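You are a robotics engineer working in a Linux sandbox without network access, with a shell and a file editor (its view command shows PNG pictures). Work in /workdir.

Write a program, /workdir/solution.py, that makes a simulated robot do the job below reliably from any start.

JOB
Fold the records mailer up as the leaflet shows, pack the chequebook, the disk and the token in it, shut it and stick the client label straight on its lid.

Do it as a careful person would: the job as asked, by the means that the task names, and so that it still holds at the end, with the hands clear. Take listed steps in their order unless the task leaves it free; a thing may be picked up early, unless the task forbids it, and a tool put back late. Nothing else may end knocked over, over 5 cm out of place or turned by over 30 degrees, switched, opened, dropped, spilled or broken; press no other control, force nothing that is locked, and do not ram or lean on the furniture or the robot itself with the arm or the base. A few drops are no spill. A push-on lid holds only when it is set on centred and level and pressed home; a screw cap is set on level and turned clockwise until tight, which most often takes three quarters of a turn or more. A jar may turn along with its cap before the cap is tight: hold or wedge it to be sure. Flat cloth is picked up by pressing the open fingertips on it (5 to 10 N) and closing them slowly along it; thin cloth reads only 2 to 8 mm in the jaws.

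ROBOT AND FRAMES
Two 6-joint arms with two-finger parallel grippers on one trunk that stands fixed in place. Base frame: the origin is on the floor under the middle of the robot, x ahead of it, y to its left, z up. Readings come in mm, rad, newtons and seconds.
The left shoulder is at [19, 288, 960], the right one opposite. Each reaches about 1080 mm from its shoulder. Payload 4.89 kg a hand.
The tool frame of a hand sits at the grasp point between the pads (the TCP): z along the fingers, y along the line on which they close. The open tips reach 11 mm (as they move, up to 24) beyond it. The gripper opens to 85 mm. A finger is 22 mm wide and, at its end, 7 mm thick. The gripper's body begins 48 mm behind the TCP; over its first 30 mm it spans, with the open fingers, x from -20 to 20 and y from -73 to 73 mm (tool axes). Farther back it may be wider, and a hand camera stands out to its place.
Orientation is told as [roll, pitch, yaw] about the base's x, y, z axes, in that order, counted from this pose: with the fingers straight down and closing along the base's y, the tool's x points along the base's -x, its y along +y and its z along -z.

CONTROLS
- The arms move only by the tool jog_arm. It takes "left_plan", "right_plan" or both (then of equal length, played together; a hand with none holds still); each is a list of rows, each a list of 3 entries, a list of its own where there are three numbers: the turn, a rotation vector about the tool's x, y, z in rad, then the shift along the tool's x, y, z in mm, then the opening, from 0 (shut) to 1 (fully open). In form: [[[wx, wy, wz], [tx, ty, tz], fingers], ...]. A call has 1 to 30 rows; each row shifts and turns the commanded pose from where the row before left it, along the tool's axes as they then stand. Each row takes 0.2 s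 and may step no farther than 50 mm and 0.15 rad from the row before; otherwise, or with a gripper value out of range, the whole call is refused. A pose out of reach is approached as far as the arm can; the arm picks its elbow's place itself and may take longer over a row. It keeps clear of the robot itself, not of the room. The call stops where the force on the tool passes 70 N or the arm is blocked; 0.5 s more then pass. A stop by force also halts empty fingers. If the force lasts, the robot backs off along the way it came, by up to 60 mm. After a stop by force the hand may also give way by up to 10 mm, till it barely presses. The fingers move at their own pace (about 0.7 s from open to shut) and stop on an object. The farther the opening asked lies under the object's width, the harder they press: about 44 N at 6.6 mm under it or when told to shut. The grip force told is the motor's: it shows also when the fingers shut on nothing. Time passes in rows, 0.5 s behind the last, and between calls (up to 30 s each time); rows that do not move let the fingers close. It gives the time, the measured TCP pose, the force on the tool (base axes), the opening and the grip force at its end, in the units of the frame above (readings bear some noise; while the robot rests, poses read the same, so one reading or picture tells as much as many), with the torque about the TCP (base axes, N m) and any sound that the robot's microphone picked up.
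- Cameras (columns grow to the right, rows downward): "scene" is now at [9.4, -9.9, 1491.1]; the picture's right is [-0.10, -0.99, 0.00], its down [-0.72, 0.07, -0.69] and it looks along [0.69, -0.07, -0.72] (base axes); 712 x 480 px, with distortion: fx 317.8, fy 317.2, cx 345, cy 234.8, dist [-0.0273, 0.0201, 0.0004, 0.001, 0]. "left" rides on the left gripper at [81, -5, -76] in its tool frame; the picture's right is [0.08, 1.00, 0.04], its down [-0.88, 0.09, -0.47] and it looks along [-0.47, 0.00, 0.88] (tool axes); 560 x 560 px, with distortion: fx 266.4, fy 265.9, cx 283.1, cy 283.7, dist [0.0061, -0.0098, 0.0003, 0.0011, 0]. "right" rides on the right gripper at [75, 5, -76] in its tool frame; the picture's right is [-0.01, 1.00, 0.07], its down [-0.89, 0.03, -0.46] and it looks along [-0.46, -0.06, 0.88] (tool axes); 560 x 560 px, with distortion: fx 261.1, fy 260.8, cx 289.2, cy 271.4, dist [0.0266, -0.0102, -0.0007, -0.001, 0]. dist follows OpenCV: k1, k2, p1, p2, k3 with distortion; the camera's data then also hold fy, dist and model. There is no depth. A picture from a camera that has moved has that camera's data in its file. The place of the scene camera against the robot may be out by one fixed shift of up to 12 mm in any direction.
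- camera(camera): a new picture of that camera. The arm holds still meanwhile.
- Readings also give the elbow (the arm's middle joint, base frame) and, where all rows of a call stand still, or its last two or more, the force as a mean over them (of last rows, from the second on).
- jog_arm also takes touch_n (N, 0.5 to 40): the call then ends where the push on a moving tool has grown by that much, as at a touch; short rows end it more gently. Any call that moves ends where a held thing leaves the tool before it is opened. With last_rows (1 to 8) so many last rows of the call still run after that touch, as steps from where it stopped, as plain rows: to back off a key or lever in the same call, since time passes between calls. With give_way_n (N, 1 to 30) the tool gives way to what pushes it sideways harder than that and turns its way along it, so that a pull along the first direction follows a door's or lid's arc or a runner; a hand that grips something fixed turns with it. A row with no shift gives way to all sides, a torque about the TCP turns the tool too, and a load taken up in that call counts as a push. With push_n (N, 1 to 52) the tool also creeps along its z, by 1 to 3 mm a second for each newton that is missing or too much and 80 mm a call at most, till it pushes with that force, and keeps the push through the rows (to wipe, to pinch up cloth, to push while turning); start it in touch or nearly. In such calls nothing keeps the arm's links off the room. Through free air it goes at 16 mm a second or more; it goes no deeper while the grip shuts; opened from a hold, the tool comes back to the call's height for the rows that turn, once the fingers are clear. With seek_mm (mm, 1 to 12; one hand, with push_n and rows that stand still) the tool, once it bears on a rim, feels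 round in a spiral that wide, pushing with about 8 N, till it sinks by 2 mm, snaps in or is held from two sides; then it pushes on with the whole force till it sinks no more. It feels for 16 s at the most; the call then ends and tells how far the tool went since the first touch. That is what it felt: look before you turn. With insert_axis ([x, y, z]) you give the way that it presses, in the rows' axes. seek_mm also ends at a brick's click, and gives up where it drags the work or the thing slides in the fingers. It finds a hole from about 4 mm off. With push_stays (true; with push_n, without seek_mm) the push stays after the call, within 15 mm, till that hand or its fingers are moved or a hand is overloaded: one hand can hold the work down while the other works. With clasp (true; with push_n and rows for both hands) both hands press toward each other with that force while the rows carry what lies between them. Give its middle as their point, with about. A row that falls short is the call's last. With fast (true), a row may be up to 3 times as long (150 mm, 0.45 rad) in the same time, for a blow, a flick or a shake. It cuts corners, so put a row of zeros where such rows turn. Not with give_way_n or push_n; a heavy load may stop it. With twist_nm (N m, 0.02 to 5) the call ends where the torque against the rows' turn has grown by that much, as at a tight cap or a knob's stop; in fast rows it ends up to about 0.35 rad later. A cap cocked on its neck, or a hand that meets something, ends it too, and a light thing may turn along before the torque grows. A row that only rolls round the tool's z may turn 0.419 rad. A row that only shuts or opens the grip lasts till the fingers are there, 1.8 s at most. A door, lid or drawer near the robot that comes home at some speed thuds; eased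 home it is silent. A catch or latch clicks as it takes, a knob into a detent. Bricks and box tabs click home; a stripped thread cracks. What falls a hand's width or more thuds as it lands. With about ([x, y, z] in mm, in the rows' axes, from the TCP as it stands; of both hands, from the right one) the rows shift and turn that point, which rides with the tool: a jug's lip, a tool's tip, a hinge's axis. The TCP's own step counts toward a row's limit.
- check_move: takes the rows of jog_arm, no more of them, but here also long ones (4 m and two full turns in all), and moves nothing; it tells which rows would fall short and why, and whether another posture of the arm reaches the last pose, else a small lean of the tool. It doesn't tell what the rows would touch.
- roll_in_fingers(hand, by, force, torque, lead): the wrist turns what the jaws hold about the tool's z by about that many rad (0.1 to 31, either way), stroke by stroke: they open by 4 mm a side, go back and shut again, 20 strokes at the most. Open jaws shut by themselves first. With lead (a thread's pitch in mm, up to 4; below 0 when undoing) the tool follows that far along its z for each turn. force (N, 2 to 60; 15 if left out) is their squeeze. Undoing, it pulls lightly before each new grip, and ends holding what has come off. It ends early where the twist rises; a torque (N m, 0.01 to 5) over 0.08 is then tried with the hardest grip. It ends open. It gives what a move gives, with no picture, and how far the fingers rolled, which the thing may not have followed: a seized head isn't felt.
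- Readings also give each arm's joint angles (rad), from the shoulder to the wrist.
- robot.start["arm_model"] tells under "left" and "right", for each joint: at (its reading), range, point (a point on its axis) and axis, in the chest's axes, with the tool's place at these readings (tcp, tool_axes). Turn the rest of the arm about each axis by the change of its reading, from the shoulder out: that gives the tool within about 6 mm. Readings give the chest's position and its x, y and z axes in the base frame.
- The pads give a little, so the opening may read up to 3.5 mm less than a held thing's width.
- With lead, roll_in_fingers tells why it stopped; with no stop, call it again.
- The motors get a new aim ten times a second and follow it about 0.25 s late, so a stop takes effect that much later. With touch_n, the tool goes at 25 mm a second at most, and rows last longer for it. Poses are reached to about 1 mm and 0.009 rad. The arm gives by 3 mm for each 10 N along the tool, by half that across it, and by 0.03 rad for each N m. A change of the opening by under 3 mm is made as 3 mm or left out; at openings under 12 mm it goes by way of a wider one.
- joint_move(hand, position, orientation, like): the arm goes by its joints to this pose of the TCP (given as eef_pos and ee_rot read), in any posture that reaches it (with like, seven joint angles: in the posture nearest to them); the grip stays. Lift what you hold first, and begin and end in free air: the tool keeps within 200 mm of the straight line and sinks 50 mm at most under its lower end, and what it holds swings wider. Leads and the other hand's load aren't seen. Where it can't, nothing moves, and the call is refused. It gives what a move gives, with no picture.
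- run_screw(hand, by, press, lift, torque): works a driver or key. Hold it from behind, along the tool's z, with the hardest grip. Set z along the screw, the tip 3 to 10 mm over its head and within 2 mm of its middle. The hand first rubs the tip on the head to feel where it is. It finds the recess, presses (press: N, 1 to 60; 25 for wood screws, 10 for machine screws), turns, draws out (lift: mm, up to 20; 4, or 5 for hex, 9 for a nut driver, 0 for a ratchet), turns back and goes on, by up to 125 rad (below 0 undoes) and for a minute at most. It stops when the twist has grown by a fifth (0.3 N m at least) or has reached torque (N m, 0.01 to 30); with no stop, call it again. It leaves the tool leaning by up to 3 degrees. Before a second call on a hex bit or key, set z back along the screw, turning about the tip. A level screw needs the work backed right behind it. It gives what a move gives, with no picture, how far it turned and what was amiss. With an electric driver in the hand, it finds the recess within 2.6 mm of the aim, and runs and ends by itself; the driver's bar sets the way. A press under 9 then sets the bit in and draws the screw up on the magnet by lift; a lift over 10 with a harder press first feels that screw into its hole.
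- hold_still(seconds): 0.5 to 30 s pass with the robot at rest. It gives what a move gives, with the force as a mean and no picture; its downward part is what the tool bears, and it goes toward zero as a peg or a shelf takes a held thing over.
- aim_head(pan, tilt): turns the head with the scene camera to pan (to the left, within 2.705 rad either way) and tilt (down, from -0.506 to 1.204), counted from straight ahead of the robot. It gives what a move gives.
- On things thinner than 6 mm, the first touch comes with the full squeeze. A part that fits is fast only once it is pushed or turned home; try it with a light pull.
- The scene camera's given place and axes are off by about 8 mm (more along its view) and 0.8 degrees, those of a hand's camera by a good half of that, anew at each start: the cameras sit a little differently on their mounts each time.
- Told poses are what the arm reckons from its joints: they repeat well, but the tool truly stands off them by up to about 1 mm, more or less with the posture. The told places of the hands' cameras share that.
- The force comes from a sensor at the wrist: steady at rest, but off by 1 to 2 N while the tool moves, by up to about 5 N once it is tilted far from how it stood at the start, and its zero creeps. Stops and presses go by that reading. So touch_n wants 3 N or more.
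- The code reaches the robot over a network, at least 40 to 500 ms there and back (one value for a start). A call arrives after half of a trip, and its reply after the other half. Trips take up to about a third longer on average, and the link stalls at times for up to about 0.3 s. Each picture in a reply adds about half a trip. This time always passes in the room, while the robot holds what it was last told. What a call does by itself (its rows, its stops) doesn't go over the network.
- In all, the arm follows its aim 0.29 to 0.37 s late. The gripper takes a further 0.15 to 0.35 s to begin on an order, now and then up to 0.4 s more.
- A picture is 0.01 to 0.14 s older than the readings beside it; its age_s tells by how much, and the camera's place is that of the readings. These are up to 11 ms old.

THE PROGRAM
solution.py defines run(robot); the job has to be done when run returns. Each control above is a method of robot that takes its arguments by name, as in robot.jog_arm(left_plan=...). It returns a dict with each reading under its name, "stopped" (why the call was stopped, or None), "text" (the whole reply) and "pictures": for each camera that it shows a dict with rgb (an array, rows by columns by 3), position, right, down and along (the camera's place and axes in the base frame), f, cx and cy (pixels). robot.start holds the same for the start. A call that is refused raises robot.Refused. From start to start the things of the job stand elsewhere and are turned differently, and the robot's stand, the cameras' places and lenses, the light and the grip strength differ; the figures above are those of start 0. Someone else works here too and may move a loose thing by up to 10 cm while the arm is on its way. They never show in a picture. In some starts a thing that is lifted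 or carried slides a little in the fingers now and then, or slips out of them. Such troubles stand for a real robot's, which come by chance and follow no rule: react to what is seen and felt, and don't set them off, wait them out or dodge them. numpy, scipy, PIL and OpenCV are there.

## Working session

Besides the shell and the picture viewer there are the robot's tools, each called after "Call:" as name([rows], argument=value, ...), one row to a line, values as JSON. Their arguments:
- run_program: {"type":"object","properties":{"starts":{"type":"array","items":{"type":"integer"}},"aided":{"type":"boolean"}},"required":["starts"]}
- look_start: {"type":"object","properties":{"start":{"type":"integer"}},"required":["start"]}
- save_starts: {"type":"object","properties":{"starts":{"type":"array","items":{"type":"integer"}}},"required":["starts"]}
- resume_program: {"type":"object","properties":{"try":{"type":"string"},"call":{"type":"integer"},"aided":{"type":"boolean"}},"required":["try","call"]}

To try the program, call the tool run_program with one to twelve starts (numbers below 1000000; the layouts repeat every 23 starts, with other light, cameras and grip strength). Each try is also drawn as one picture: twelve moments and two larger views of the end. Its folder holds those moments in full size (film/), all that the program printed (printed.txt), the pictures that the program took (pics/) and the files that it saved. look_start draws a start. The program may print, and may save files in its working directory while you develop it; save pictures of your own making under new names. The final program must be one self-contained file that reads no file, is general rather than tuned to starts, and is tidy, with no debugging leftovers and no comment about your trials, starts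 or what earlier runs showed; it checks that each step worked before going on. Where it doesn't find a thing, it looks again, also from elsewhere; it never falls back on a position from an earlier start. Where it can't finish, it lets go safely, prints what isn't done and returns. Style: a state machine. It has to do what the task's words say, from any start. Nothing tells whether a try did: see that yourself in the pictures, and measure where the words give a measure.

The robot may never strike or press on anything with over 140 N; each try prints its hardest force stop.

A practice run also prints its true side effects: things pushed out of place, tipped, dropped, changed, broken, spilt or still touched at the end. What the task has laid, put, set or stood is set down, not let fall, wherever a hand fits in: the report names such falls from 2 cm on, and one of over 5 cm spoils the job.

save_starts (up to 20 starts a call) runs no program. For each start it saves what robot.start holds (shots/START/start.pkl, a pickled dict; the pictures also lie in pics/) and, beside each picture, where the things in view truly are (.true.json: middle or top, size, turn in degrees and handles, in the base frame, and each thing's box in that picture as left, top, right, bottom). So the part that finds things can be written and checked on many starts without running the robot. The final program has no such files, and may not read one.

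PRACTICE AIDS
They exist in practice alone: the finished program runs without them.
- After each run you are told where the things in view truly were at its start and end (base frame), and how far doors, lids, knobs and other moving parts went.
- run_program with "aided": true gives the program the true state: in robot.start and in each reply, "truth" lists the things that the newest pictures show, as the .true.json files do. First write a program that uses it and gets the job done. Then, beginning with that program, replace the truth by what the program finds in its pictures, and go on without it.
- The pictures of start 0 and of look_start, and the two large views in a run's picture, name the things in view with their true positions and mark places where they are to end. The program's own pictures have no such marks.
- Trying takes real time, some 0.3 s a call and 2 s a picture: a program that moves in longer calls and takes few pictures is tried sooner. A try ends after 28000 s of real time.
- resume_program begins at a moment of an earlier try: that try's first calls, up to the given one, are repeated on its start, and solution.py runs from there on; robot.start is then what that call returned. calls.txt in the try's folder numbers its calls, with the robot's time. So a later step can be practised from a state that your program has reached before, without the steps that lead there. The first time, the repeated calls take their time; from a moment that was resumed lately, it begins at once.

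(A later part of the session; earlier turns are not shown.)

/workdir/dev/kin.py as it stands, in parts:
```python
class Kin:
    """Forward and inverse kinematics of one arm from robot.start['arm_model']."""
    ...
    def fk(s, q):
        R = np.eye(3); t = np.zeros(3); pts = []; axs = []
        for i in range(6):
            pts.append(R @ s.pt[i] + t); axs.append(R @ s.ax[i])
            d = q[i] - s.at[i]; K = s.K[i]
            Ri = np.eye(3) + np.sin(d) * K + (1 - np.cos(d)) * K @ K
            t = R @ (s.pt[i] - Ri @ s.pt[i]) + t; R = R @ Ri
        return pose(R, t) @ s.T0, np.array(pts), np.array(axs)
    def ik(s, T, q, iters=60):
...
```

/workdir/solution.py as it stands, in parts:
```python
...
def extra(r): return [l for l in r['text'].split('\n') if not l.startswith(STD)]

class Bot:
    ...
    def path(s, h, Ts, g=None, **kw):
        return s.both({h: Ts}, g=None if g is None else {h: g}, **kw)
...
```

View /workdir/runs/016_start12/film.png

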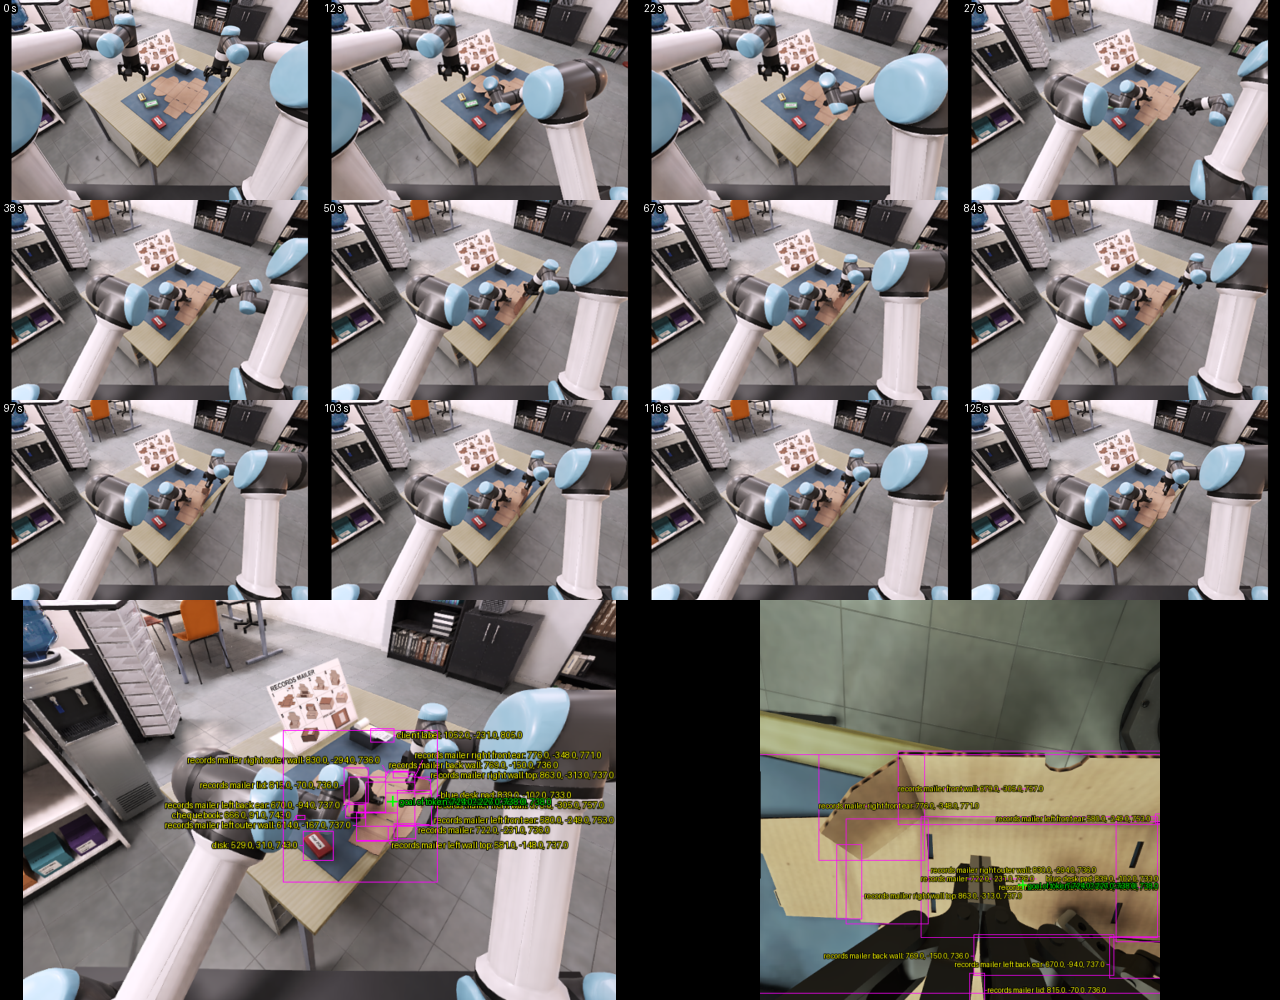

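```bash
cd /workdir && (head -2 runs/016_start12/calls.txt; tail -2 runs/016_start12/calls.txt) && mkdir -p src && cat > src/a_geom.py <<'EOF'
"""Fold the records mailer, pack it, shut it and label it."""
import cv2
import numpy as np
from scipy.optimize import least_squares
from scipy.spatial.transform import Rotation

HANDS = ('left', 'right')
SIDE = {'left': -1, 'right': 1}
OTHER = {'left': 'right', 'right': 'left'}
X, Y, Z = np.eye(3)
inv = np.linalg.inv


class Trouble(Exception):
    """A step has not worked."""


# ---------------------------------------------------------------- geometry (mm, degrees)

def sin(a):
    return np.sin(np.radians(a))


def cos(a):
    return np.cos(np.radians(a))


def unit(v):
    return np.asarray(v, float) / np.linalg.norm(v)


def pose(R, p):
    T = np.eye(4)
    T[:3, :3], T[:3, 3] = R, p
    return T


def shift(x, y, z):
    return pose(np.eye(3), (x, y, z))


def turn(axis, angle, about=(0, 0, 0)):
    R = Rotation.from_rotvec(unit(axis) * np.radians(angle)).as_matrix()
    return pose(R, np.asarray(about) - R @ about)


def level(x, y, z, yaw):
    return shift(x, y, z) @ turn(Z, yaw)


def yaw_of(T):
    return np.degrees(np.arctan2(T[1, 0], T[0, 0]))


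def wrap(a, period=360):
    return (a + period / 2) % period - period / 2


def apply(T, points):
    return np.asarray(points, float) @ T[:3, :3].T + T[:3, 3]


def twist(A, B):
    return Rotation.from_matrix(A[:3, :3].T @ B[:3, :3]).as_rotvec()


def blend(A, B, s):
    R = A[:3, :3] @ Rotation.from_rotvec(twist(A, B) * s).as_matrix()
    return pose(R, A[:3, 3] + s * (B[:3, 3] - A[:3, 3]))


def apart(A, B):
    """Distance in mm and angle in rad between two poses."""
    return np.linalg.norm(A[:3, 3] - B[:3, 3]), np.linalg.norm(twist(A, B))


def tip_reach(gap):
    """How far the fingertips stand beyond the TCP at this opening."""
    return 23.8 - 0.9425 * (56.96 - np.sqrt(57.15 ** 2 - (gap / 2 - 4.93) ** 2))


def tool(point, lean=(0, 0), camera=-X, gap=0, at=(0, 0)):
    """TCP pose that puts the place `at` of the fingertips' end on `point`.

    The wrist leans by `lean` toward +x and +y; the hand's camera faces `camera`.
    """
    z = -unit([*np.tan(np.radians(lean)), 1])
    x = unit(camera - z * (np.asarray(camera) @ z))
    R = np.column_stack([x, np.cross(z, x), z])
    return pose(R, np.asarray(point, float) - R @ (*at, tip_reach(gap)))


def touching(point, normal, lean, camera):
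    """TCP pose in which the shut fingertips touch a face with this outward normal."""
    R = tool(point, lean, camera)[:3, :3]
    stand_off = np.abs(normal @ R[:, :2]) @ (11, 7)
    return tool(np.asarray(point) + normal * stand_off, lean, camera)


EOF
cat > src/b_arms.py <<'EOF'
# ---------------------------------------------------------------- the arms

class Arms:
    """Moves the hands through poses given in the base frame."""

    def __init__(self, robot):
        self.robot = robot
        self.reply = robot.start
        self.gap = {h: min(85.0, robot.start[h + '_finger_gap']) for h in HANDS}
        self.aim = {h: self.pose(h) for h in HANDS}
        model, chest = robot.start['arm_model'], robot.start['chest position']
        self.base = {h: np.add(model[h]['point'][0], chest)[:2] for h in HANDS}

    def pose(self, hand):
        R = Rotation.from_euler('xyz', self.reply[hand + '_ee_rot']).as_matrix()
        return pose(R @ np.diag([-1.0, 1.0, -1.0]), self.reply[hand + '_eef_pos'])

    def force(self, hand):
        return np.array(self.reply[hand + '_contact_force'])

    def opening(self, hand):
        return self.reply[hand + '_finger_gap']

    def stroke(self, hand, way, step=20, rad=0.14, rest=0, **options):
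        """Go on from the last aim through `way`: poses, and openings for the rows after them."""
        rows, last = [], self.aim[hand]
        for goal in way:
            if np.ndim(goal) == 0:
                self.gap[hand] = float(goal)
                continue
            n = max(1, int(np.ceil(max(np.divide(apart(last, goal), (step, rad))))))
            rows += [(blend(last, goal, (i + 1) / n), self.gap[hand]) for i in range(n)]
            last = goal
        rows += [(last, self.gap[hand])] * rest
        for first in range(0, len(rows), 30):
            plan = []
            for goal, gap in rows[first:first + 30]:
                move = inv(self.aim[hand]) @ goal
                plan.append([twist(self.aim[hand], goal).round(6).tolist(), move[:3, 3].round(4).tolist(), gap / 85])
                self.aim[hand] = goal
            self.reply = self.robot.jog_arm(**{hand + '_plan': plan}, **options)
            self.aim[OTHER[hand]] = self.pose(OTHER[hand])
            if self.reply['stopped'] or 'push_n' in options:
                self.aim[hand] = self.pose(hand)
            if self.reply['stopped']:
                if 'touch_n' in options:
                    return True
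                raise Trouble(f"the {hand} hand was stopped: {self.reply['stopped']}")
        return False

    def travel(self, hand, way, step=45):
        """Move through free air."""
        self.aim[hand] = self.pose(hand)
        self.stroke(hand, way, step)
        if apart(self.aim[hand], self.pose(hand))[0] > 8:
            raise Trouble(f'the {hand} hand fell short of its place')

    def nudge(self, hand, by, **options):
        return self.stroke(hand, [shift(*by) @ self.aim[hand]], **options)

    def grip(self, hand, gap):
        self.stroke(hand, [gap], rest=2)
        return self.opening(hand)

    def feel_down(self, hand, depth, force=3.5):
        """Lower the hand till it touches; tells whether it did."""
        return self.nudge(hand, -depth * Z, step=3, touch_n=force)

    def press(self, hand, force, stay=False, rows=8):
        """Press straight down from just over a surface."""
        down = (-self.aim[hand][2, :3]).tolist()
        self.stroke(hand, [], rest=rows, push_n=force, insert_axis=down, push_stays=stay)


EOF
cat > src/e_job.py <<'EOF'
# ---------------------------------------------------------------- the job

ITEMS = ('chequebook', 'disk', 'token')
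WORK_PLACE = level(-245, -30, 0, -45)      # on the desk pad, where both arms reach the mailer
PAD_THICKNESS = 4
WALL_REST = 80                             # where a well creased wall springs back to


class Job:
    """State machine: each state does one step, checks it and names the next state."""

    def __init__(self, robot):
        self.arms = Arms(robot)
        self.eyes = Eyes(robot, self.arms)
        self.pad = None
        self.box = None

    # ---- moves in the mailer's frame

    def placed(self, way):
        return [w if np.ndim(w) == 0 else self.box @ w for w in way]

    def stroke(self, hand, way, **options):
        return self.arms.stroke(hand, self.placed(way), **options)

    def over(self, hand, goal, height, gap=None, then=()):
        """Rise to `height` over the pad, cross to `goal` (base frame) and come down on it."""
        def raised(T):
            return shift(0, 0, max(0, self.pad[2, 3] + height - T[2, 3])) @ T
        opening = [] if gap is None else [gap]
        self.arms.travel(hand, [raised(self.arms.pose(hand)), *opening, raised(goal), goal, *then])

    def reach(self, hand, goal, gap=0, height=130):
        self.over(hand, self.box @ goal, height, gap)

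    def stand_by(self, hand):
        s = SIDE[hand]
        self.over(hand, self.pad @ WORK_PLACE @ tool((s * 260, -90, 190), (s * 15, 0), (s, -1, 0)), 200)

    def hold_base(self, hand, place, lean, camera):
        self.reach(hand, touching((*place, 9), Z, lean, camera))
        self.arms.press(hand, 28, stay=True)

    # ---- states

    def survey(self):
        self.pad, self.box = self.eyes.survey()
        return 'clear_space'

    def grasp_pose(self, hand, item, gap):
        """Fingers straight down across the item, with the camera on the side toward the arm."""
        camera = item[:3, 0] * np.sign((self.arms.base[hand] - item[:2, 3]) @ item[:2, 0])
        return tool(item[:3, 3] + 4 * Z, camera=camera, gap=gap)

    def pick(self, hand, name):
        item, size = self.eyes.item(name)
        self.over(hand, self.grasp_pose(hand, item, size[1]), 130, size[1] + 18)
        if abs(self.arms.grip(hand, size[1] - 8) - size[1]) > 6:
            raise Trouble(f'the {name} is not in the hand')
        return item, size

    def set_down(self, hand):
        if not self.arms.feel_down(hand, 25):
            raise Trouble('nothing was felt under the thing in the hand')
        self.arms.grip(hand, self.arms.opening(hand) + 9)

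    def clear_space(self):
        spots = [level(-545, -40, -4, 45), level(-520, -165, -4, 45), level(-430, -195, -4, 45)]
        for name, spot in zip(ITEMS, spots):
            hand = 'right'
            if name == ITEMS[0]:
                self.over('left', tool((420, 480, self.pad[2, 3] + 300)), 300)
            item, size = self.pick(hand, name)
            self.over(hand, shift(0, 0, 8) @ self.grasp_pose(hand, self.pad @ spot, size[1]), 80)
            self.set_down(hand)
        return 'fetch_blank'

    def fetch_blank(self):
        """Take the blank between its two left slots, bring it near and break the long creases on the pad."""
        hand, arms = 'right', self.arms
        self.box = self.eyes.mailer(self.box)
        self.reach(hand, tool((-84, 0, 8), (-35, 0), -X, 55, (11, 0)), 55)
        arms.feel_down(hand, 14)
        arms.nudge(hand, -2.5 * Z)
        if abs(arms.grip(hand, 28) - 36.5) > 3:
            raise Trouble('the fingers missed the slots')
        held = inv(self.box) @ arms.pose(hand)
        held[1, 3] = 0
        arms.travel(hand, [shift(0, 0, 4) @ arms.pose(hand)])
        self.box = self.pad @ WORK_PLACE
        self.stroke(hand, [shift(0, 0, 4) @ held], rad=0.07)
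        for y, angle in ((59, -45), (-59, 50)):
            tilts = [turn(X, angle * k, (0, y, 1.5)) for k in (0.25, 0.5, 0.75, 1, 0.75, 0.5, 0.25, 0)]
            self.stroke(hand, [shift(0, 0, 2) @ T @ held for T in tilts[:4]])
            self.stroke(hand, [shift(0, 0, 2) @ T @ held for T in tilts[4:]])
        self.stroke(hand, [held])
        arms.grip(hand, 55)
        self.stand_by(hand)
        return 'raise_back_wall'

    def wall_push(self, end, angle, lean, radius=55):
        """The right fingers behind the front (end -1) or back (end 1) wall at this angle."""
        along = np.array([0, end * cos(angle), sin(angle)])
        behind = np.array([0, end * sin(angle), -cos(angle)])
        return touching((40, end * 59, 1.5) + radius * along + 1.5 * behind, behind, lean, X)

    def raise_back_wall(self):
        self.box = self.eyes.mailer(self.box)
        self.hold_base('left', (-40, -30), (-15, -30), -X)
        self.reach('right', tool((95, 255, 12), (40, 0), X))
        self.stroke('right', [tool((72, 255, 12), (40, 0), X),
                              tool((60, 250, 55), (40, 0), X),
                              tool((60, 205, 125), (40, 5), X),
                              tool((60, 160, 155), (40, 12), X),
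                              tool((58, 108, 172), (35, 20), X),
                              tool((50, 76, 170), (25, 28), X)])
        self.stroke('right', [tool((40, 78, 120), (20, 30), X), tool((40, 72, 70), (20, 30), X)])
        arc = [self.wall_push(1, a, (20, np.interp(a, (90, 150), (30, 10))), 50) for a in range(90, 156, 13)]
        self.stroke('right', arc, rest=2)
        self.stroke('right', arc[::-2] + [tool((70, 95, 40), (35, 35), X), tool((170, 95, 40), (40, 25), X)])
        self.reach('right', tool((200, -60, 60), (25, 0), X), height=60)
        return 'raise_front_wall'

    def raise_front_wall(self):
        self.box = self.eyes.mailer(self.box)
        self.hold_base('left', (-45, 24), (-18, 10), -Y)
        self.reach('right', tool((40, -142, 8), (10, -45), X))
        arc = [self.wall_push(-1, a, (10, np.interp(a, (70, 150), (-45, -10))), np.interp(a, (20, 90), (60, 50)))
               for a in range(22, 153, 13)]
        self.stroke('right', arc, rest=2)
        self.stroke('right', arc[:3:-2] + [tool((40, -100, 45), (10, -35), X)])
        return 'fold_ears'

    def ear_push(self, s, end, angle):
        up = np.array([0, end * cos(WALL_REST), sin(WALL_REST)])
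        inward = np.array([0, -end * sin(WALL_REST), cos(WALL_REST)])
        along = s * X * cos(angle) + inward * sin(angle)
        behind = s * X * sin(angle) - inward * cos(angle)
        return touching((s * 87.5, end * 59, 1.5) + 22 * up + 40 * along + 1.5 * behind, behind, (s * 40, 0), s * X)

    def fold_ears(self):
        for hand in ('right', 'left'):
            s = SIDE[hand]
            self.box = self.eyes.mailer(self.box)
            self.stand_by(hand)
            self.hold_base(OTHER[hand], (-s * 30, 0), (-s * 12, 0), -s * X)
            for end in (-1, 1):
                start = tool((s * 165, end * 98, 24), (s * 40, 0), s * X)
                self.reach(hand, start, height=0)
                self.stroke(hand, [shift(-s * 40, 0, 0) @ start] + [self.ear_push(s, end, a) for a in range(-10, 131, 20)], rest=1)
                self.stroke(hand, [tool((s * 110, end * 8, 32), (s * 40, 0), s * X), tool((s * 165, end * 8, 30), (s * 40, 0), s * X)])
        return 'roll_right_wall'

    def roll(self, hand):
        """Lift the held box for the fingers to get under its side, then roll that side over the ears."""
        s, holder, arms = SIDE[hand], OTHER[hand], self.arms
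        arms.nudge(holder, 40 * Z)
        self.reach(hand, tool((s * 255, 0, 8), (s * 48, 0), -Y))
        self.stroke(hand, [tool((s * 226, 0, 8), (s * 48, 0), -Y), tool((s * 222, 0, 20), (s * 48, 0), -Y)])
        arms.nudge(holder, -38 * Z)
        arms.press(holder, 15, stay=True)

        def die(x, z, lean, gap):
            return tool((s * x, 0, z), (s * lean, 0), -Y, gap, (0, -s * gap / 2))
        self.stroke(hand, [die(90.8 + 125 * cos(a) + 8 * sin(a), 125 * sin(a) - 6 * cos(a), 48, 0) for a in (20, 32, 45)])
        self.stroke(hand, [45, die(165, 66, 48, 45), die(130, 64, 48, 45), die(92.5, 58, 48, 45)])
        self.stroke(hand, [die(92.5, 52, 25, 45)], rad=0.1)
        self.stroke(hand, [die(92.5, 42, 0, 45), die(92.5, 28, 0, 45)], step=8, rad=0.1)
        self.stroke(hand, [w for gap in (38, 31, 24, 18) for w in (gap, die(92.5, 24, 0, gap))], step=4)
        self.stroke(hand, [die(92.3, 18, 0, 10.3)])
        return arms.grip(hand, 0)

    def roll_right_wall(self):
        self.stand_by('right')
        self.box = self.eyes.mailer(self.box)
        pinch = tool((-48, -59, 36), (-20, 0), -X, 3)
        self.reach('left', turn(X, 90 - WALL_REST, (0, -59, 1.5)) @ pinch, 30)
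        self.arms.grip('left', 0)
        self.stroke('left', [turn(X, 3, (0, -59, 1.5)) @ pinch])
        self.roll('right')
        return 'roll_left_wall'

    def roll_left_wall(self):
        self.arms.grip('left', 25)
        self.stand_by('left')
        self.box = self.eyes.mailer(self.box)
        self.roll('left')
        self.arms.grip('left', 25)
        self.stand_by('left')
        return 'done'

    def run(self, state='survey'):
        while state != 'done':
            state = getattr(self, state)()


def run(robot):
    Job(robot).run()
EOF
cat > src/d_eyes.py <<'EOF'
class Eyes:
    def __init__(self, robot, arms):
        self.robot, self.arms = robot, arms
    def get(self, name):
        for c in (None, 'scene', 'right', 'left'):
            r = self.robot.camera(camera=c) if c else self.arms.reply
            if name in truth(r): return truth(r)[name]
        raise Trouble('not seen ' + name)
    def survey(self):
        L = self.get('client label'); M = flat_truth(self.robot.start)
        return level(*L['centre'][:2], M[2, 3], L['yaw']) @ shift(-246, -43, 0), M
    def item(self, name):
        t = self.get(name)
        return level(*t['centre'][:2], t['centre'][2] - t['size'][2] / 2, t['yaw']), t['size']
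    def mailer(self, box):
        m = self.get('records mailer')
        if np.linalg.norm(m['centre'][:2] - box[:2, 3]) < 1.2 and abs(m['yaw'] - yaw_of(box)) < 0.8: return box
        return level(*m['centre'][:2], box[2, 3], m['yaw'])


EOF
cat > dev/overlay.py <<'EOF'


# ======== practice overlay
import pickle, base64, sys, traceback
np.set_printoptions(precision=1, suppress=True, linewidth=200)
SHORT = {'front wall': 'F', 'back wall': 'B', 'lid': 'Lid', 'tuck flap': 'Tk', 'left lid wing': 'LW', 'right lid wing': 'RW',
         'left front ear': 'LFe', 'right front ear': 'RFe', 'left back ear': 'LBe', 'right back ear': 'RBe',
         'left outer wall': 'LO', 'left wall top': 'LT', 'left inner wall': 'LI', 'right outer wall': 'RO', 'right wall top': 'RT', 'right inner wall': 'RI'}
def truth(r): return {t['name']: t for t in r.get('truth', [])}
LOCAL = {'left front ear': (-114, -92), 'front wall': (0, -93.1), 'left wall top': (-163.5, 0), 'left outer wall': (-125.4, 0), 'left inner wall': (-200.7, 0),
         'right front ear': (114, -92), 'left lid wing': (-105, 185.6), 'right lid wing': (105, 185.6), 'left back ear': (-114, 92.2), 'right back ear': (114, 92.2),
         'right outer wall': (125.4, 0), 'back wall': (0, 93.7), 'tuck flap': (0, 273.7), 'lid': (0, 185.6), 'right wall top': (163.5, 0), 'right inner wall': (200.7, 0)}
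def flat_truth(r):
    d = truth(r); m = d['records mailer']
    A = [(0, 0)]; B = [m['centre'][:2]]
    for k, v in LOCAL.items():
        t = d.get('records mailer ' + k)
        if t and abs(t['centre'][2] - m['centre'][2]) < 3: A.append(v); B.append(t['centre'][:2])
    A = np.array(A, float); B = np.array(B, float)
    a = (A - A.mean(0)) @ [1, 1j]; c = (B - B.mean(0)) @ [1, 1j]
    yaw = np.degrees(np.angle((c * a.conj()).sum())) if len(A) > 2 else m['yaw']
    z = (m['foot_top_z'][0] + m['centre'][2] - 1.5 + m['foot_top_z'][1] - 3) / 3
    return level(*(B.mean(0) - turn(Z, yaw)[:2, :2] @ A.mean(0)), z, yaw)
STD = ('time_s', 'left_', 'right_', 'chest', 'head', 'left joints', 'right joints', 'stopped')
class Spy:
    def __init__(s, robot):
        s.r = robot; s.start = dict(robot.start); s.Refused = robot.Refused; s.n = CALL0; s.job = None; s.ang = {}; s.m = None
    def __getattr__(s, name):
        def call(**kw):
            r = getattr(s.r, name)(**kw); s.n += 1
            if name == 'jog_arm' and not QUIET: s.log(r, [h for h in HANDS if h + '_plan' in kw][0])
            return r
        return call
    def log(s, r, h):
        f = sys._getframe(); names = []
        while f:
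            if isinstance(f.f_locals.get('self'), Job) and f.f_code.co_name not in ('stroke', 'run', 'over', 'reach'): names.append(f'{f.f_code.co_name[:9]}:{f.f_lineno - f.f_code.co_firstlineno}')
            f = f.f_back
        M = s.job.box if s.job.box is not None else np.eye(4)
        T = pose(Rotation.from_euler('xyz', r[h + '_ee_rot']).as_matrix() @ np.diag([-1., 1, -1]), r[h + '_eef_pos'])
        tip = apply(inv(M) @ T, (0, 0, tip_reach(min(85, r[h + '_finger_gap'])))); F = M[:3, :3].T @ r[h + '_contact_force']
        d = truth(r); o = []
        m = d.get('records mailer')
        if m:
            q = apply(inv(M), m['centre']) - (0, 0, 1.5); t = f"M({q[0]:.0f},{q[1]:.0f},{q[2]:.0f} y{wrap(m['yaw'] - yaw_of(M)):.0f} t{m['tilt']})".replace('-0', '0')
            if t != s.m: o.append(t); s.m = t
        for k, v in SHORT.items():
            t = d.get('records mailer ' + k)
            if t and abs(t['now'] - s.ang.get(v, 0)) > 1.2: s.ang[v] = t['now']; o.append(f"{v}={t['now']:.0f}")
        ex = [l for l in r['text'].split('\n') if l and not l.startswith(STD)]
        print(s.n, names[0] if names else '', h[0].upper(), '%.0f,%.0f,%.0f' % tuple(tip), 'F%.0f,%.0f,%.0f' % tuple(F.round() + 0), 'g%.1f' % r[h + '_finger_gap'], *o, (r['stopped'] or '')[18:60], *[e[:90] for e in ex])
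def run(robot):
    spy = Spy(robot); state = 'survey'
    if SAVED:
        d = pickle.loads(base64.b64decode(SAVED)); spy.start.update(d['start'])
        job = Job.__new__(Job); job.arms = Arms.__new__(Arms); job.eyes = Eyes.__new__(Eyes)
        job.__dict__.update(d['job']); job.arms.__dict__.update(d['arms']); job.eyes.__dict__.update(d['eyes'])
        job.arms.robot = job.eyes.robot = spy; job.eyes.arms = job.arms; state = FIRST or d['state']
    else:
        job = Job(spy)
    spy.job = job
    keep = lambda o, *no: {k: v for k, v in o.items() if k not in no}
    class Stop(BaseException): pass
    def wrapped(name, fn):
        def go():
            print(f"== {name} call {spy.n} t={job.arms.reply['time_s']:.0f}")
            if not QUIET:
                a = keep(job.arms.__dict__, 'robot'); a['reply'] = keep(a['reply'], 'pictures')
                pickle.dump(dict(state=name, call=spy.n, start=keep(spy.start, 'pictures', 'truth'), job={k: v for k, v in keep(job.__dict__, 'arms', 'eyes').items() if not callable(v)},
                                 arms=a, eyes=keep(job.eyes.__dict__, 'robot', 'arms', 'shots')), open(f'at_{name}.pkl', 'wb'))
            if name == STOP: raise Stop
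            return fn()
        return go
    for name in STATES: setattr(job, name, wrapped(name, getattr(job, name)))
    try: job.run(state)
    except Stop: pass
    except Trouble as e: print('TROUBLE', e)
    print('END', ' '.join(f'{k}={v:.0f}' for k, v in spy.ang.items()))
EOF
cat > dev/mk.py <<'EOF'
"""mk.py [from=RUN:state] [first=state] [stop=state] [x=extra.py] [final=1]"""
import sys, glob, pickle, base64, re
def source(a):
    src = ''.join(open(f).read() for f in sorted(glob.glob('/workdir/src/[a-z]_*.py')))
    if a.get('final'): return src
    if 'x' in a: src += '\n' + open('/workdir/dev/' + a['x']).read()
    saved, call = '', 0
    if 'from' in a:
        run, st = a['from'].split(':'); f = glob.glob(f'/workdir/runs/{run}*/at_{st}.pkl'); f = sorted(f, key=len)[0]
        raw = open(f, 'rb').read(); saved = base64.b64encode(raw).decode(); call = pickle.loads(raw)['call']
        print('resume', f.split('/')[3], 'call', call)
    states = sorted((set(re.findall(r"return '(\w+)'", src)) | set(re.findall(r"^    '(\w+)': '", src, re.M)) | {'survey'}) & set(re.findall(r'def (\w+)\(self\)', src)))
    return src + f"\nSAVED = {saved!r}\nCALL0 = {call}\nSTOP = {a.get('stop')!r}\nFIRST = {a.get('first')!r}\nSTATES = {states}\nQUIET = {bool(a.get('quiet'))}\n" + open('/workdir/dev/overlay.py').read()
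if __name__ == '__main__':
    open('/workdir/solution.py', 'w').write(source(dict(x.split('=') for x in sys.argv[1:])))
EOF
cat > dev/dry.py <<'EOF'
"""Dry run on kinematics alone: reach, joint limits, wrist height, arm-to-arm distance."""
import sys, json, pickle, io, contextlib
sys.path.insert(0, '/workdir/dev'); import mk
exec(mk.source({'quiet': 1})); Rot = Rotation
exec(open('/workdir/dev/kin.py').read())
def segd(A, B):
    a = np.concatenate([np.linspace(p, q, 8) for p, q in zip(A, A[1:])]); b = np.concatenate([np.linspace(p, q, 8) for p, q in zip(B, B[1:])])
    return np.linalg.norm(a[:, None] - b, axis=2).min()
class Fake:
    Refused = KeyError
    def __init__(s, n):
        s.start = pickle.load(open(f'/workdir/shots/{n}/start.pkl', 'rb')); d = {}
        for c in ('scene', 'left', 'right'):
            for t in json.load(open(f'/workdir/shots/{n}/pics/000_{c}.true.json'))['things']: d[t['name']] = t
        s.start['truth'] = list(d.values()); s.r = dict(s.start, stopped=None); s.z = d['records mailer']['foot_top_z'][0]
        s.k = {h: Kin(s.start['arm_model'][h], s.start['chest position']) for h in HANDS}
        s.q = {h: np.array(s.start[h + '_joint angles'])[Kin.IDX] for h in HANDS}
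        s.T = {h: Arms(s).pose(h) for h in HANDS}; s.worst = {}
    def note(s, key, v):
        f = sys._getframe(); names = []
        while f:
            if isinstance(f.f_locals.get('self'), Job) and f.f_code.co_name not in ('stroke', 'run', 'over', 'reach'): names.append(f'{f.f_code.co_name}:{f.f_lineno - f.f_code.co_firstlineno}')
            f = f.f_back
        k = (key, '<'.join(names[:2])); s.worst[k] = min(v, s.worst.get(k, 1e9))
    def chain(s, h):
        F, pts, axs = s.k[h].fk(s.q[h]); return [pts[2], pts[3], pts[4], apply(F, (0, 0, -242)), apply(F, (0, 0, -110))]
    def jog_arm(s, **kw):
        for h in HANDS:
            for w, t, g in kw.get(h + '_plan', []):
                assert np.linalg.norm(w) <= 0.15 and np.linalg.norm(t) <= 50 and 0 <= g <= 1
                if 'touch_n' in kw: t = np.array(t) * 0.4
                s.T[h] = s.T[h] @ pose(Rot.from_rotvec(w).as_matrix(), t); s.r[h + '_finger_gap'] = g * 85
                if np.linalg.norm(t) + np.linalg.norm(w) == 0: continue
                q, ok = s.k[h].ik(s.T[h], s.q[h], 25); jump = np.abs(q - s.q[h]).max(); s.q[h] = q
                if not ok: s.note('IKFAIL ' + h, -round(apart(s.k[h].fk(q)[0], s.T[h])[0]))
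                elif q[2] < 0.3: s.note('stretch ' + h, round(q[2], 2))
                m = np.minimum(q - s.k[h].rng[:, 0], s.k[h].rng[:, 1] - q); m[2] = 2.86 - q[2]
                if m.min() < 0.2: s.note(f'limit{m.argmin()} ' + h, round(m.min(), 2))
                if jump > 0.45: s.note('jump ' + h, -round(jump, 2))
                c = s.chain(h); low = min(p[2] for p in c[:4]) - s.z
                if low < 100: s.note('low ' + h, round(low))
                d = segd(c, s.chain(OTHER[h]))
                if d < 150: s.note('near', round(d))
            s.r[h + '_eef_pos'] = s.T[h][:3, 3].tolist(); s.r[h + '_ee_rot'] = Rot.from_matrix(s.T[h][:3, :3] @ np.diag([-1., 1, -1])).as_euler('xyz').tolist()
        return dict(s.r, stopped='touch' if 'touch_n' in kw else None)
    def camera(s, **kw): return s.r
    aim_head = hold_still = camera
exec(open('/workdir/dev/dry_stubs.py').read())
def one(n):
    f = Fake(n)
    with contextlib.redirect_stdout(io.StringIO()) as o: run(f)
    if 'TROUBLE' in o.getvalue() or 'Not done' in o.getvalue(): print(n, o.getvalue()[-300:])
    return f.worst
if __name__ == '__main__':
    from multiprocessing import Pool
    ns = [int(a) for a in sys.argv[1:]] or range(23); res = {}
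    for n, w in zip(ns, Pool(2).map(one, ns)):
        for k, v in w.items(): res.setdefault(k, []).append((v, n))
    for k, v in res.items(): print(*k, len(v), 'starts; worst', ' '.join(f'{a}@{n}' for a, n in sorted(v)[:3]))
EOF
cat > dev/dry_stubs.py <<'EOF'
Eyes.mailer = lambda self, box: box
_grip = Arms.grip
Arms.grip = lambda self, hand, gap: _grip(self, hand, gap) + 8
EOF
time python3 dev/dry.py 0 1 4 7 9 12 16 21 22
```

```text
1 3.0 s jog_arm
2 3.3 s camera
53 122.8 s jog_arm
54 124.8 s jog_arm
stretch right fetch_blank:16 4 starts; worst 0.2@0 0.22@16 0.24@1
IKFAIL right fetch_blank:16 4 starts; worst -396@16 -389@0 -389@12
limit1 right fetch_blank:16 4 starts; worst 0.0@0 0.0@9 0.0@12
jump right fetch_blank:16 4 starts; worst -2.44@16 -2.41@0 -2.31@9
low right fetch_blank:16 4 starts; worst -182@12 -140@16 -128@0
IKFAIL right fetch_blank:17 4 starts; worst -572@12 -541@9 -527@16
limit1 right fetch_blank:17 4 starts; worst 0.0@0 0.0@9 0.0@12
low right fetch_blank:17 4 starts; worst -105@16 -104@9 -95@0
limit3 right fetch_blank:16 4 starts; worst 0.0@0 0.0@9 0.0@12
limit3 right fetch_blank:17 4 starts; worst 0.0@0 0.0@9 0.0@12
IKFAIL right fetch_blank:18 4 starts; worst -575@12 -543@9 -528@16
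limit3 right fetch_blank:18 4 starts; worst 0.0@0 0.0@9 0.0@12
IKFAIL right stand_by:2<fetch_blank:20 4 starts; worst -913@12 -605@0 -593@9
limit3 right stand_by:2<fetch_blank:20 4 starts; worst 0.0@0 0.0@9 0.0@12
limit2 right stand_by:2<fetch_blank:20 4 starts; worst -0.0@0 -0.0@9 -0.0@12
jump right stand_by:2<fetch_blank:20 4 starts; worst -3.78@9 -3.21@0 -2.8@12
limit1 right stand_by:2<fetch_blank:20 4 starts; worst 0.0@0 0.0@9 0.0@12
limit0 right stand_by:2<fetch_blank:20 1 starts; worst 0.07@0
limit2 right raise_front_wall:3 5 starts; worst -0.0@12 0.0@21 0.1@4
limit2 right raise_front_wall:6 4 starts; worst -0.0@12 0.11@21 0.13@7
limit2 right clear_space:7 2 starts; worst 0.03@7 0.04@22
limit2 right set_down:1<clear_space:8 2 starts; worst 0.01@7 0.03@22
limit2 right pick:2<clear_space:6 2 starts; worst 0.06@7 0.07@22
near roll:14<roll_right_wall:7 2 starts; worst 141@22 147@7
near roll:15<roll_right_wall:7 2 starts; worst 142@22 148@7
near stand_by:2<roll_left_wall:2 2 starts; worst 120@22 127@7
near roll:14<roll_left_wall:4 2 starts; worst 123@22 130@7
near roll:15<roll_left_wall:4 2 starts; worst 124@22 131@7
near roll:16<roll_left_wall:4 2 starts; worst 137@22 144@7
near stand_by:2<roll_left_wall:6 2 starts; worst 137@22 144@7
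IKFAIL right raise_back_wall:3 3 starts; worst -1166@12 -576@9 -65@22
limit1 right raise_back_wall:3 1 starts; worst 0.0@9
jump right raise_back_wall:3 2 starts; worst -0.47@22 -0.46@9
IKFAIL right raise_back_wall:4 2 starts; worst -1170@12 -833@9
limit1 right raise_back_wall:4 1 starts; worst 0.0@9
jump right raise_back_wall:4 1 starts; worst -2.17@9
stretch right pick:2<clear_space:6 1 starts; worst 0.3@12
limit3 right raise_back_wall:3 1 starts; worst 0.0@12
limit3 right raise_back_wall:4 1 starts; worst 0.0@12
IKFAIL right raise_back_wall:10 1 starts; worst -1008@12
limit3 right raise_back_wall:10 1 starts; worst 0.0@12
IKFAIL right raise_back_wall:12 1 starts; worst -1070@12
limit3 right raise_back_wall:12 1 starts; worst 0.0@12
IKFAIL right raise_back_wall:13 1 starts; worst -1062@12
limit3 right raise_back_wall:13 1 starts; worst 0.0@12
IKFAIL right raise_back_wall:14 1 starts; worst -977@12
limit3 right raise_back_wall:14 1 starts; worst 0.0@12
IKFAIL right raise_front_wall:3 2 starts; worst -1023@12 -3@21
limit3 right raise_front_wall:3 1 starts; worst 0.0@12
jump right raise_front_wall:3 1 starts; worst -3.27@12
IKFAIL right raise_front_wall:6 1 starts; worst -603@12
IKFAIL right raise_front_wall:7 1 starts; worst -591@12
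limit2 right raise_front_wall:7 2 starts; worst -0.0@12 0.18@21
IKFAIL right stand_by:2<fold_ears:4 1 starts; worst -494@12
limit2 right stand_by:2<fold_ears:4 2 starts; worst -0.0@12 0.18@21
limit1 right stand_by:2<fold_ears:4 1 starts; worst 0.0@12
IKFAIL right fold_ears:8 1 starts; worst -748@12
limit1 right fold_ears:8 1 starts; worst 0.0@12
limit2 right fold_ears:8 1 starts; worst -0.0@12
IKFAIL right fold_ears:9 1 starts; worst -776@12
limit2 right fold_ears:9 1 starts; worst -0.0@12
IKFAIL right fold_ears:10 1 starts; worst -698@12
limit2 right fold_ears:10 1 starts; worst -0.0@12
limit1 right fold_ears:9 1 starts; worst 0.0@12
IKFAIL right hold_base:1<fold_ears:5 1 starts; worst -625@12
limit2 right hold_base:1<fold_ears:5 1 starts; worst -0.0@12
limit1 right hold_base:1<fold_ears:5 1 starts; worst 0.0@12
jump right hold_base:1<fold_ears:5 1 starts; worst -0.49@12
IKFAIL right stand_by:2<roll_right_wall:1 1 starts; worst -456@12
limit1 right stand_by:2<roll_right_wall:1 1 starts; worst 0.0@12
IKFAIL right roll:4<roll_right_wall:7 1 starts; worst -650@12
limit1 right roll:4<roll_right_wall:7 1 starts; worst 0.0@12
limit2 right roll:4<roll_right_wall:7 1 starts; worst -0.0@12
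IKFAIL right roll:5<roll_right_wall:7 1 starts; worst -671@12
limit2 right roll:5<roll_right_wall:7 1 starts; worst -0.0@12
IKFAIL right roll:11<roll_right_wall:7 1 starts; worst -664@12
limit2 right roll:11<roll_right_wall:7 1 starts; worst -0.0@12
IKFAIL right roll:12<roll_right_wall:7 1 starts; worst -683@12
limit2 right roll:12<roll_right_wall:7 1 starts; worst -0.0@12
limit1 right roll:12<roll_right_wall:7 1 starts; worst 0.0@12
IKFAIL right roll:13<roll_right_wall:7 1 starts; worst -683@12
limit1 right roll:13<roll_right_wall:7 1 starts; worst 0.0@12
limit2 right roll:13<roll_right_wall:7 1 starts; worst -0.0@12
IKFAIL right roll:14<roll_right_wall:7 1 starts; worst -584@12
limit1 right roll:14<roll_right_wall:7 1 starts; worst 0.0@12
jump right roll:14<roll_right_wall:7 1 starts; worst -0.46@12
IKFAIL right roll:15<roll_right_wall:7 1 starts; worst -438@12
limit1 right roll:15<roll_right_wall:7 1 starts; worst 0.0@12
IKFAIL right roll:16<roll_right_wall:7 1 starts; worst -444@12
limit1 right roll:16<roll_right_wall:7 1 starts; worst 0.0@12
IKFAIL right roll:3<roll_left_wall:4 1 starts; worst -409@12
limit1 right roll:3<roll_left_wall:4 1 starts; worst 0.0@12
IKFAIL right roll:6<roll_left_wall:4 1 starts; worst -441@12
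limit1 right roll:6<roll_left_wall:4 1 starts; worst 0.0@12
stretch right raise_back_wall:3 1 starts; worst 0.13@22
jump right raise_back_wall:14 1 starts; worst -0.48@22
real	0m3.819s
user	0m6.688s
sys	0m0.140s
```

```bash
cd /workdir && python3 - <<'EOF'
import re
s=open('dev/dry.py').read()
s=s.replace("                elif q[2] < 0.3:","                if apart(s.k[h].fk(q)[0], s.T[h])[0] > 10: raise Trouble('ik')\n                elif q[2] < 0.3:")
s=s.replace("print(n, o.getvalue()[-300:])","print(n, [l for l in o.getvalue().split('\\n') if 'TROUBLE' in l or 'Not done' in l][0][:80], end='; ')").replace("    for k, v in res.items():","    print()\n    for k, v in list(res.items())[:25]:")
open('dev/dry.py','w').write(s)
s=open('src/e_job.py').read()
s=s.replace("tool((-84, 0, 8), (-35, 0), -X, 55, (11, 0))","tool((-84, 0, 8), (33, 0), -X, 55, (-11, 0))")
s=s.replace('''        """The right fingers behind the front (end -1) or back (end 1) wall at this angle."""''','''        """The left fingers behind the front wall (end -1) or the right ones behind the back wall (end 1)."""''')
s=s.replace("touching((40, end * 59, 1.5) + radius * along + 1.5 * behind, behind, lean, X)","touching((end * 40, end * 59, 1.5) + radius * along + 1.5 * behind, behind, lean, end * X)")
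s=s.replace('''        self.hold_base('left', (-45, 24), (-18, 10), -Y)
        self.reach('right', tool((40, -142, 8), (10, -45), X))
        arc = [self.wall_push(-1, a, (10, np.interp''','''        self.reach('left', tool((-40, -142, 8), (-15, -45), -X), height=70)
        self.hold_base('right', (45, 24), (18, 10), -Y)
        arc = [self.wall_push(-1, a, (-15, np.interp''')
s=s.replace('''        self.stroke('right', arc, rest=2)
        self.stroke('right', arc[:3:-2] + [tool((40, -100, 45), (10, -35), X)])''','''        self.stroke('left', arc, rest=2)
        self.stroke('left', arc[:3:-2] + [tool((-40, -100, 45), (-15, -35), -X)])''')
s=s.replace("for hand in ('right', 'left'):\n            s = SIDE[hand]\n            self.box","for hand in HANDS:\n            s = SIDE[hand]\n            self.box")
s=s.replace('''            hand = 'right'
            if name == ITEMS[0]:
                self.over('left', tool((420, 480, self.pad[2, 3] + 300)), 300)
''','''            hand = 'left'
''').replace('''            self.set_down(hand)
        return 'fetch_blank\'''','''            self.set_down(hand)
        self.over('left', tool((420, 380, self.pad[2, 3] + 250)), 250)
        return 'fetch_blank\'''')
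open('src/e_job.py','w').write(s)
EOF
time python3 dev/dry.py
```

```text
1 TROUBLE ik; 19 TROUBLE ik; 20 TROUBLE ik; 5 TROUBLE ik; 22 TROUBLE ik; 
IKFAIL left pick:2<clear_space:4 4 starts; worst -206@1 -160@19 -90@5
near clear_space:7 2 starts; worst 97@22 130@7
near roll:14<roll_right_wall:7 1 starts; worst 147@7
near roll:15<roll_right_wall:7 1 starts; worst 148@7
near stand_by:2<roll_left_wall:2 1 starts; worst 127@7
near roll:14<roll_left_wall:4 1 starts; worst 130@7
near roll:15<roll_left_wall:4 1 starts; worst 131@7
near roll:16<roll_left_wall:4 1 starts; worst 144@7
near stand_by:2<roll_left_wall:6 1 starts; worst 144@7
stretch left pick:2<clear_space:4 1 starts; worst 0.2@20
IKFAIL right raise_back_wall:3 1 starts; worst -65@22
real	0m5.743s
user	0m10.844s
sys	0m0.112s
```

```bash
cd /workdir && python3 dev/mk.py
```

```text
(no output)
```

Call:
run_program(starts=[0], aided=true)

```text
start 0: the program ran to its end; ended at 6 s after 2 calls; force stops 0; side effects: none; picture: runs/017_start0/film.png
truly, at the start (base frame, mm): records mailer middle [799.0, -316.0, 738.0], turned -46.0 degrees; chequebook middle [737.0, -42.0, 744.0], turned 91.0 degrees; records mailer inside top [802.0, -313.0, 740.0], turned -46.0 degrees; disk middle [522.0, -40.0, 743.0], turned 8.0 degrees; token middle [807.0, 28.0, 745.0], turned 142.0 degrees; client label middle [1080.0, -372.0, 807.0], turned -40.0 degrees; records mailer left front ear middle [654.0, -298.0, 738.0], turned to -0.0 degrees (shut 90.0, open 0.0); records mailer front wall middle [733.0, -380.0, 738.0], turned to 0.0 degrees (shut 90.0, open 0.0); records mailer left wall top middle [686.0, -198.0, 738.0], turned to -0.0 degrees (shut 90.0, open 0.0); records mailer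 left outer wall middle [712.0, -225.0, 738.0], turned to -0.0 degrees (shut 90.0, open 0.0); records mailer left inner wall middle [660.0, -172.0, 738.0], turned to -0.0 degrees (shut 90.0, open 0.0); records mailer right front ear middle [813.0, -461.0, 738.0], turned to -0.0 degrees (shut 90.0, open 0.0)
truly, at the end (base frame, mm): records mailer middle [799.0, -316.0, 738.0], turned -46.0 degrees; chequebook middle [713.0, 23.0, 744.0], turned 106.0 degrees; records mailer inside top [802.0, -313.0, 740.0], turned -46.0 degrees; disk middle [522.0, -40.0, 743.0], turned 8.0 degrees; token middle [807.0, 28.0, 745.0], turned 142.0 degrees; client label middle [1080.0, -372.0, 807.0], turned -40.0 degrees; records mailer left back ear middle [786.0, -170.0, 738.0], turned to 0.0 degrees (shut 90.0, open 0.0); records mailer left lid wing middle [860.0, -111.0, 738.0], turned to 0.0 degrees (shut 90.0, open 0.0); records mailer left inner wall middle [660.0, -172.0, 738.0], turned to 0.0 degrees (shut 90.0, open 0.0); records mailer left wall top middle [686.0, -198.0, 738.0], turned to 0.0 degrees (shut 90.0, open 0.0); records mailer left outer wall middle [712.0, -225.0, 738.0], turned to 0.0 degrees (shut 90.0, open 0.0); blue desk pad middle [864.0, -247.0, 735.0], turned -40.0 degrees; records mailer lid middle [933.0, -187.0, 738.0], turned to 0.0 degrees (shut 90.0, open 0.0); records mailer back wall middle [867.0, -250.0, 738.0], turned to -0.0 degrees (shut 90.0, open 0.0); records mailer left front ear middle [654.0, -298.0, 738.0], turned to -0.0 degrees (shut 90.0, open 0.0); records mailer tuck flap middle [996.0, -125.0, 738.0], turned to -0.0 degrees (shut 90.0, open 0.0)
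truly, parts that move: records mailer left front ear turns from 90 (shut) to 0 (open) degrees: -0 at the start, -0 to -0 on the way, -0 at the end; records mailer front wall turns from 90 (shut) to 0 (open) degrees: 0 at the start, 0 to 0 on the way, 0 at the end; records mailer left wall top turns from 90 (shut) to 0 (open) degrees: -0 at the start, -0 to -0 on the way, 0 at the end; records mailer left outer wall turns from 90 (shut) to 0 (open) degrees: -0 at the start, -0 to -0 on the way, 0 at the end; records mailer left inner wall turns from 90 (shut) to 0 (open) degrees: -0 at the start, -0 to -0 on the way, 0 at the end; records mailer right front ear turns from 90 (shut) to 0 (open) degrees: -0 at the start, -0 to -0 on the way, -0 at the end; records mailer left back ear turns from 90 (shut) to 0 (open) degrees: 0 at the start, 0 to 0 on the way, 0 at the end; records mailer left lid wing turns from 90 (shut) to 0 (open) degrees: 0 at the start, 0 to 0 on the way, 0 at the end
== survey call 0 t=0
== clear_space call 0 t=0
1 pick:2 L -240,145,8 F0,0,0 g71.2 M(0,-1,0 y0 t0) 
2 pick:3 L -240,146,2 F0,0,0 g45.1 
TROUBLE the chequebook is not in the hand
END
```

```bash
cd /workdir && python3 - <<'EOF'
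s=open('src/e_job.py').read()
s=s.replace('''        item, size = self.eyes.item(name)
        self.over(hand, self.grasp_pose(hand, item, size[1]), 130, size[1] + 18)
        if abs(self.arms.grip(hand, size[1] - 8) - size[1]) > 6:
            raise Trouble(f'the {name} is not in the hand')
        return item, size
''','''        item, size = self.eyes.item(name)
        for _ in range(5):
            self.over(hand, shift(0, 0, 40) @ self.grasp_pose(hand, item, size[1]), 100, size[1] + 18)
            before, (item, size) = item, self.eyes.item(name)
            if apart(before, item)[0] > 10:
                continue
            self.arms.travel(hand, [self.grasp_pose(hand, item, size[1])])
            if abs(self.arms.grip(hand, size[1] - 8) - size[1]) < 6:
                return item, size
            item, size = self.eyes.item(name)
        raise Trouble(f'the {name} is not in the hand')
''')
open('src/e_job.py','w').write(s)
EOF
python3 dev/mk.py
```

```text
(no output)
```

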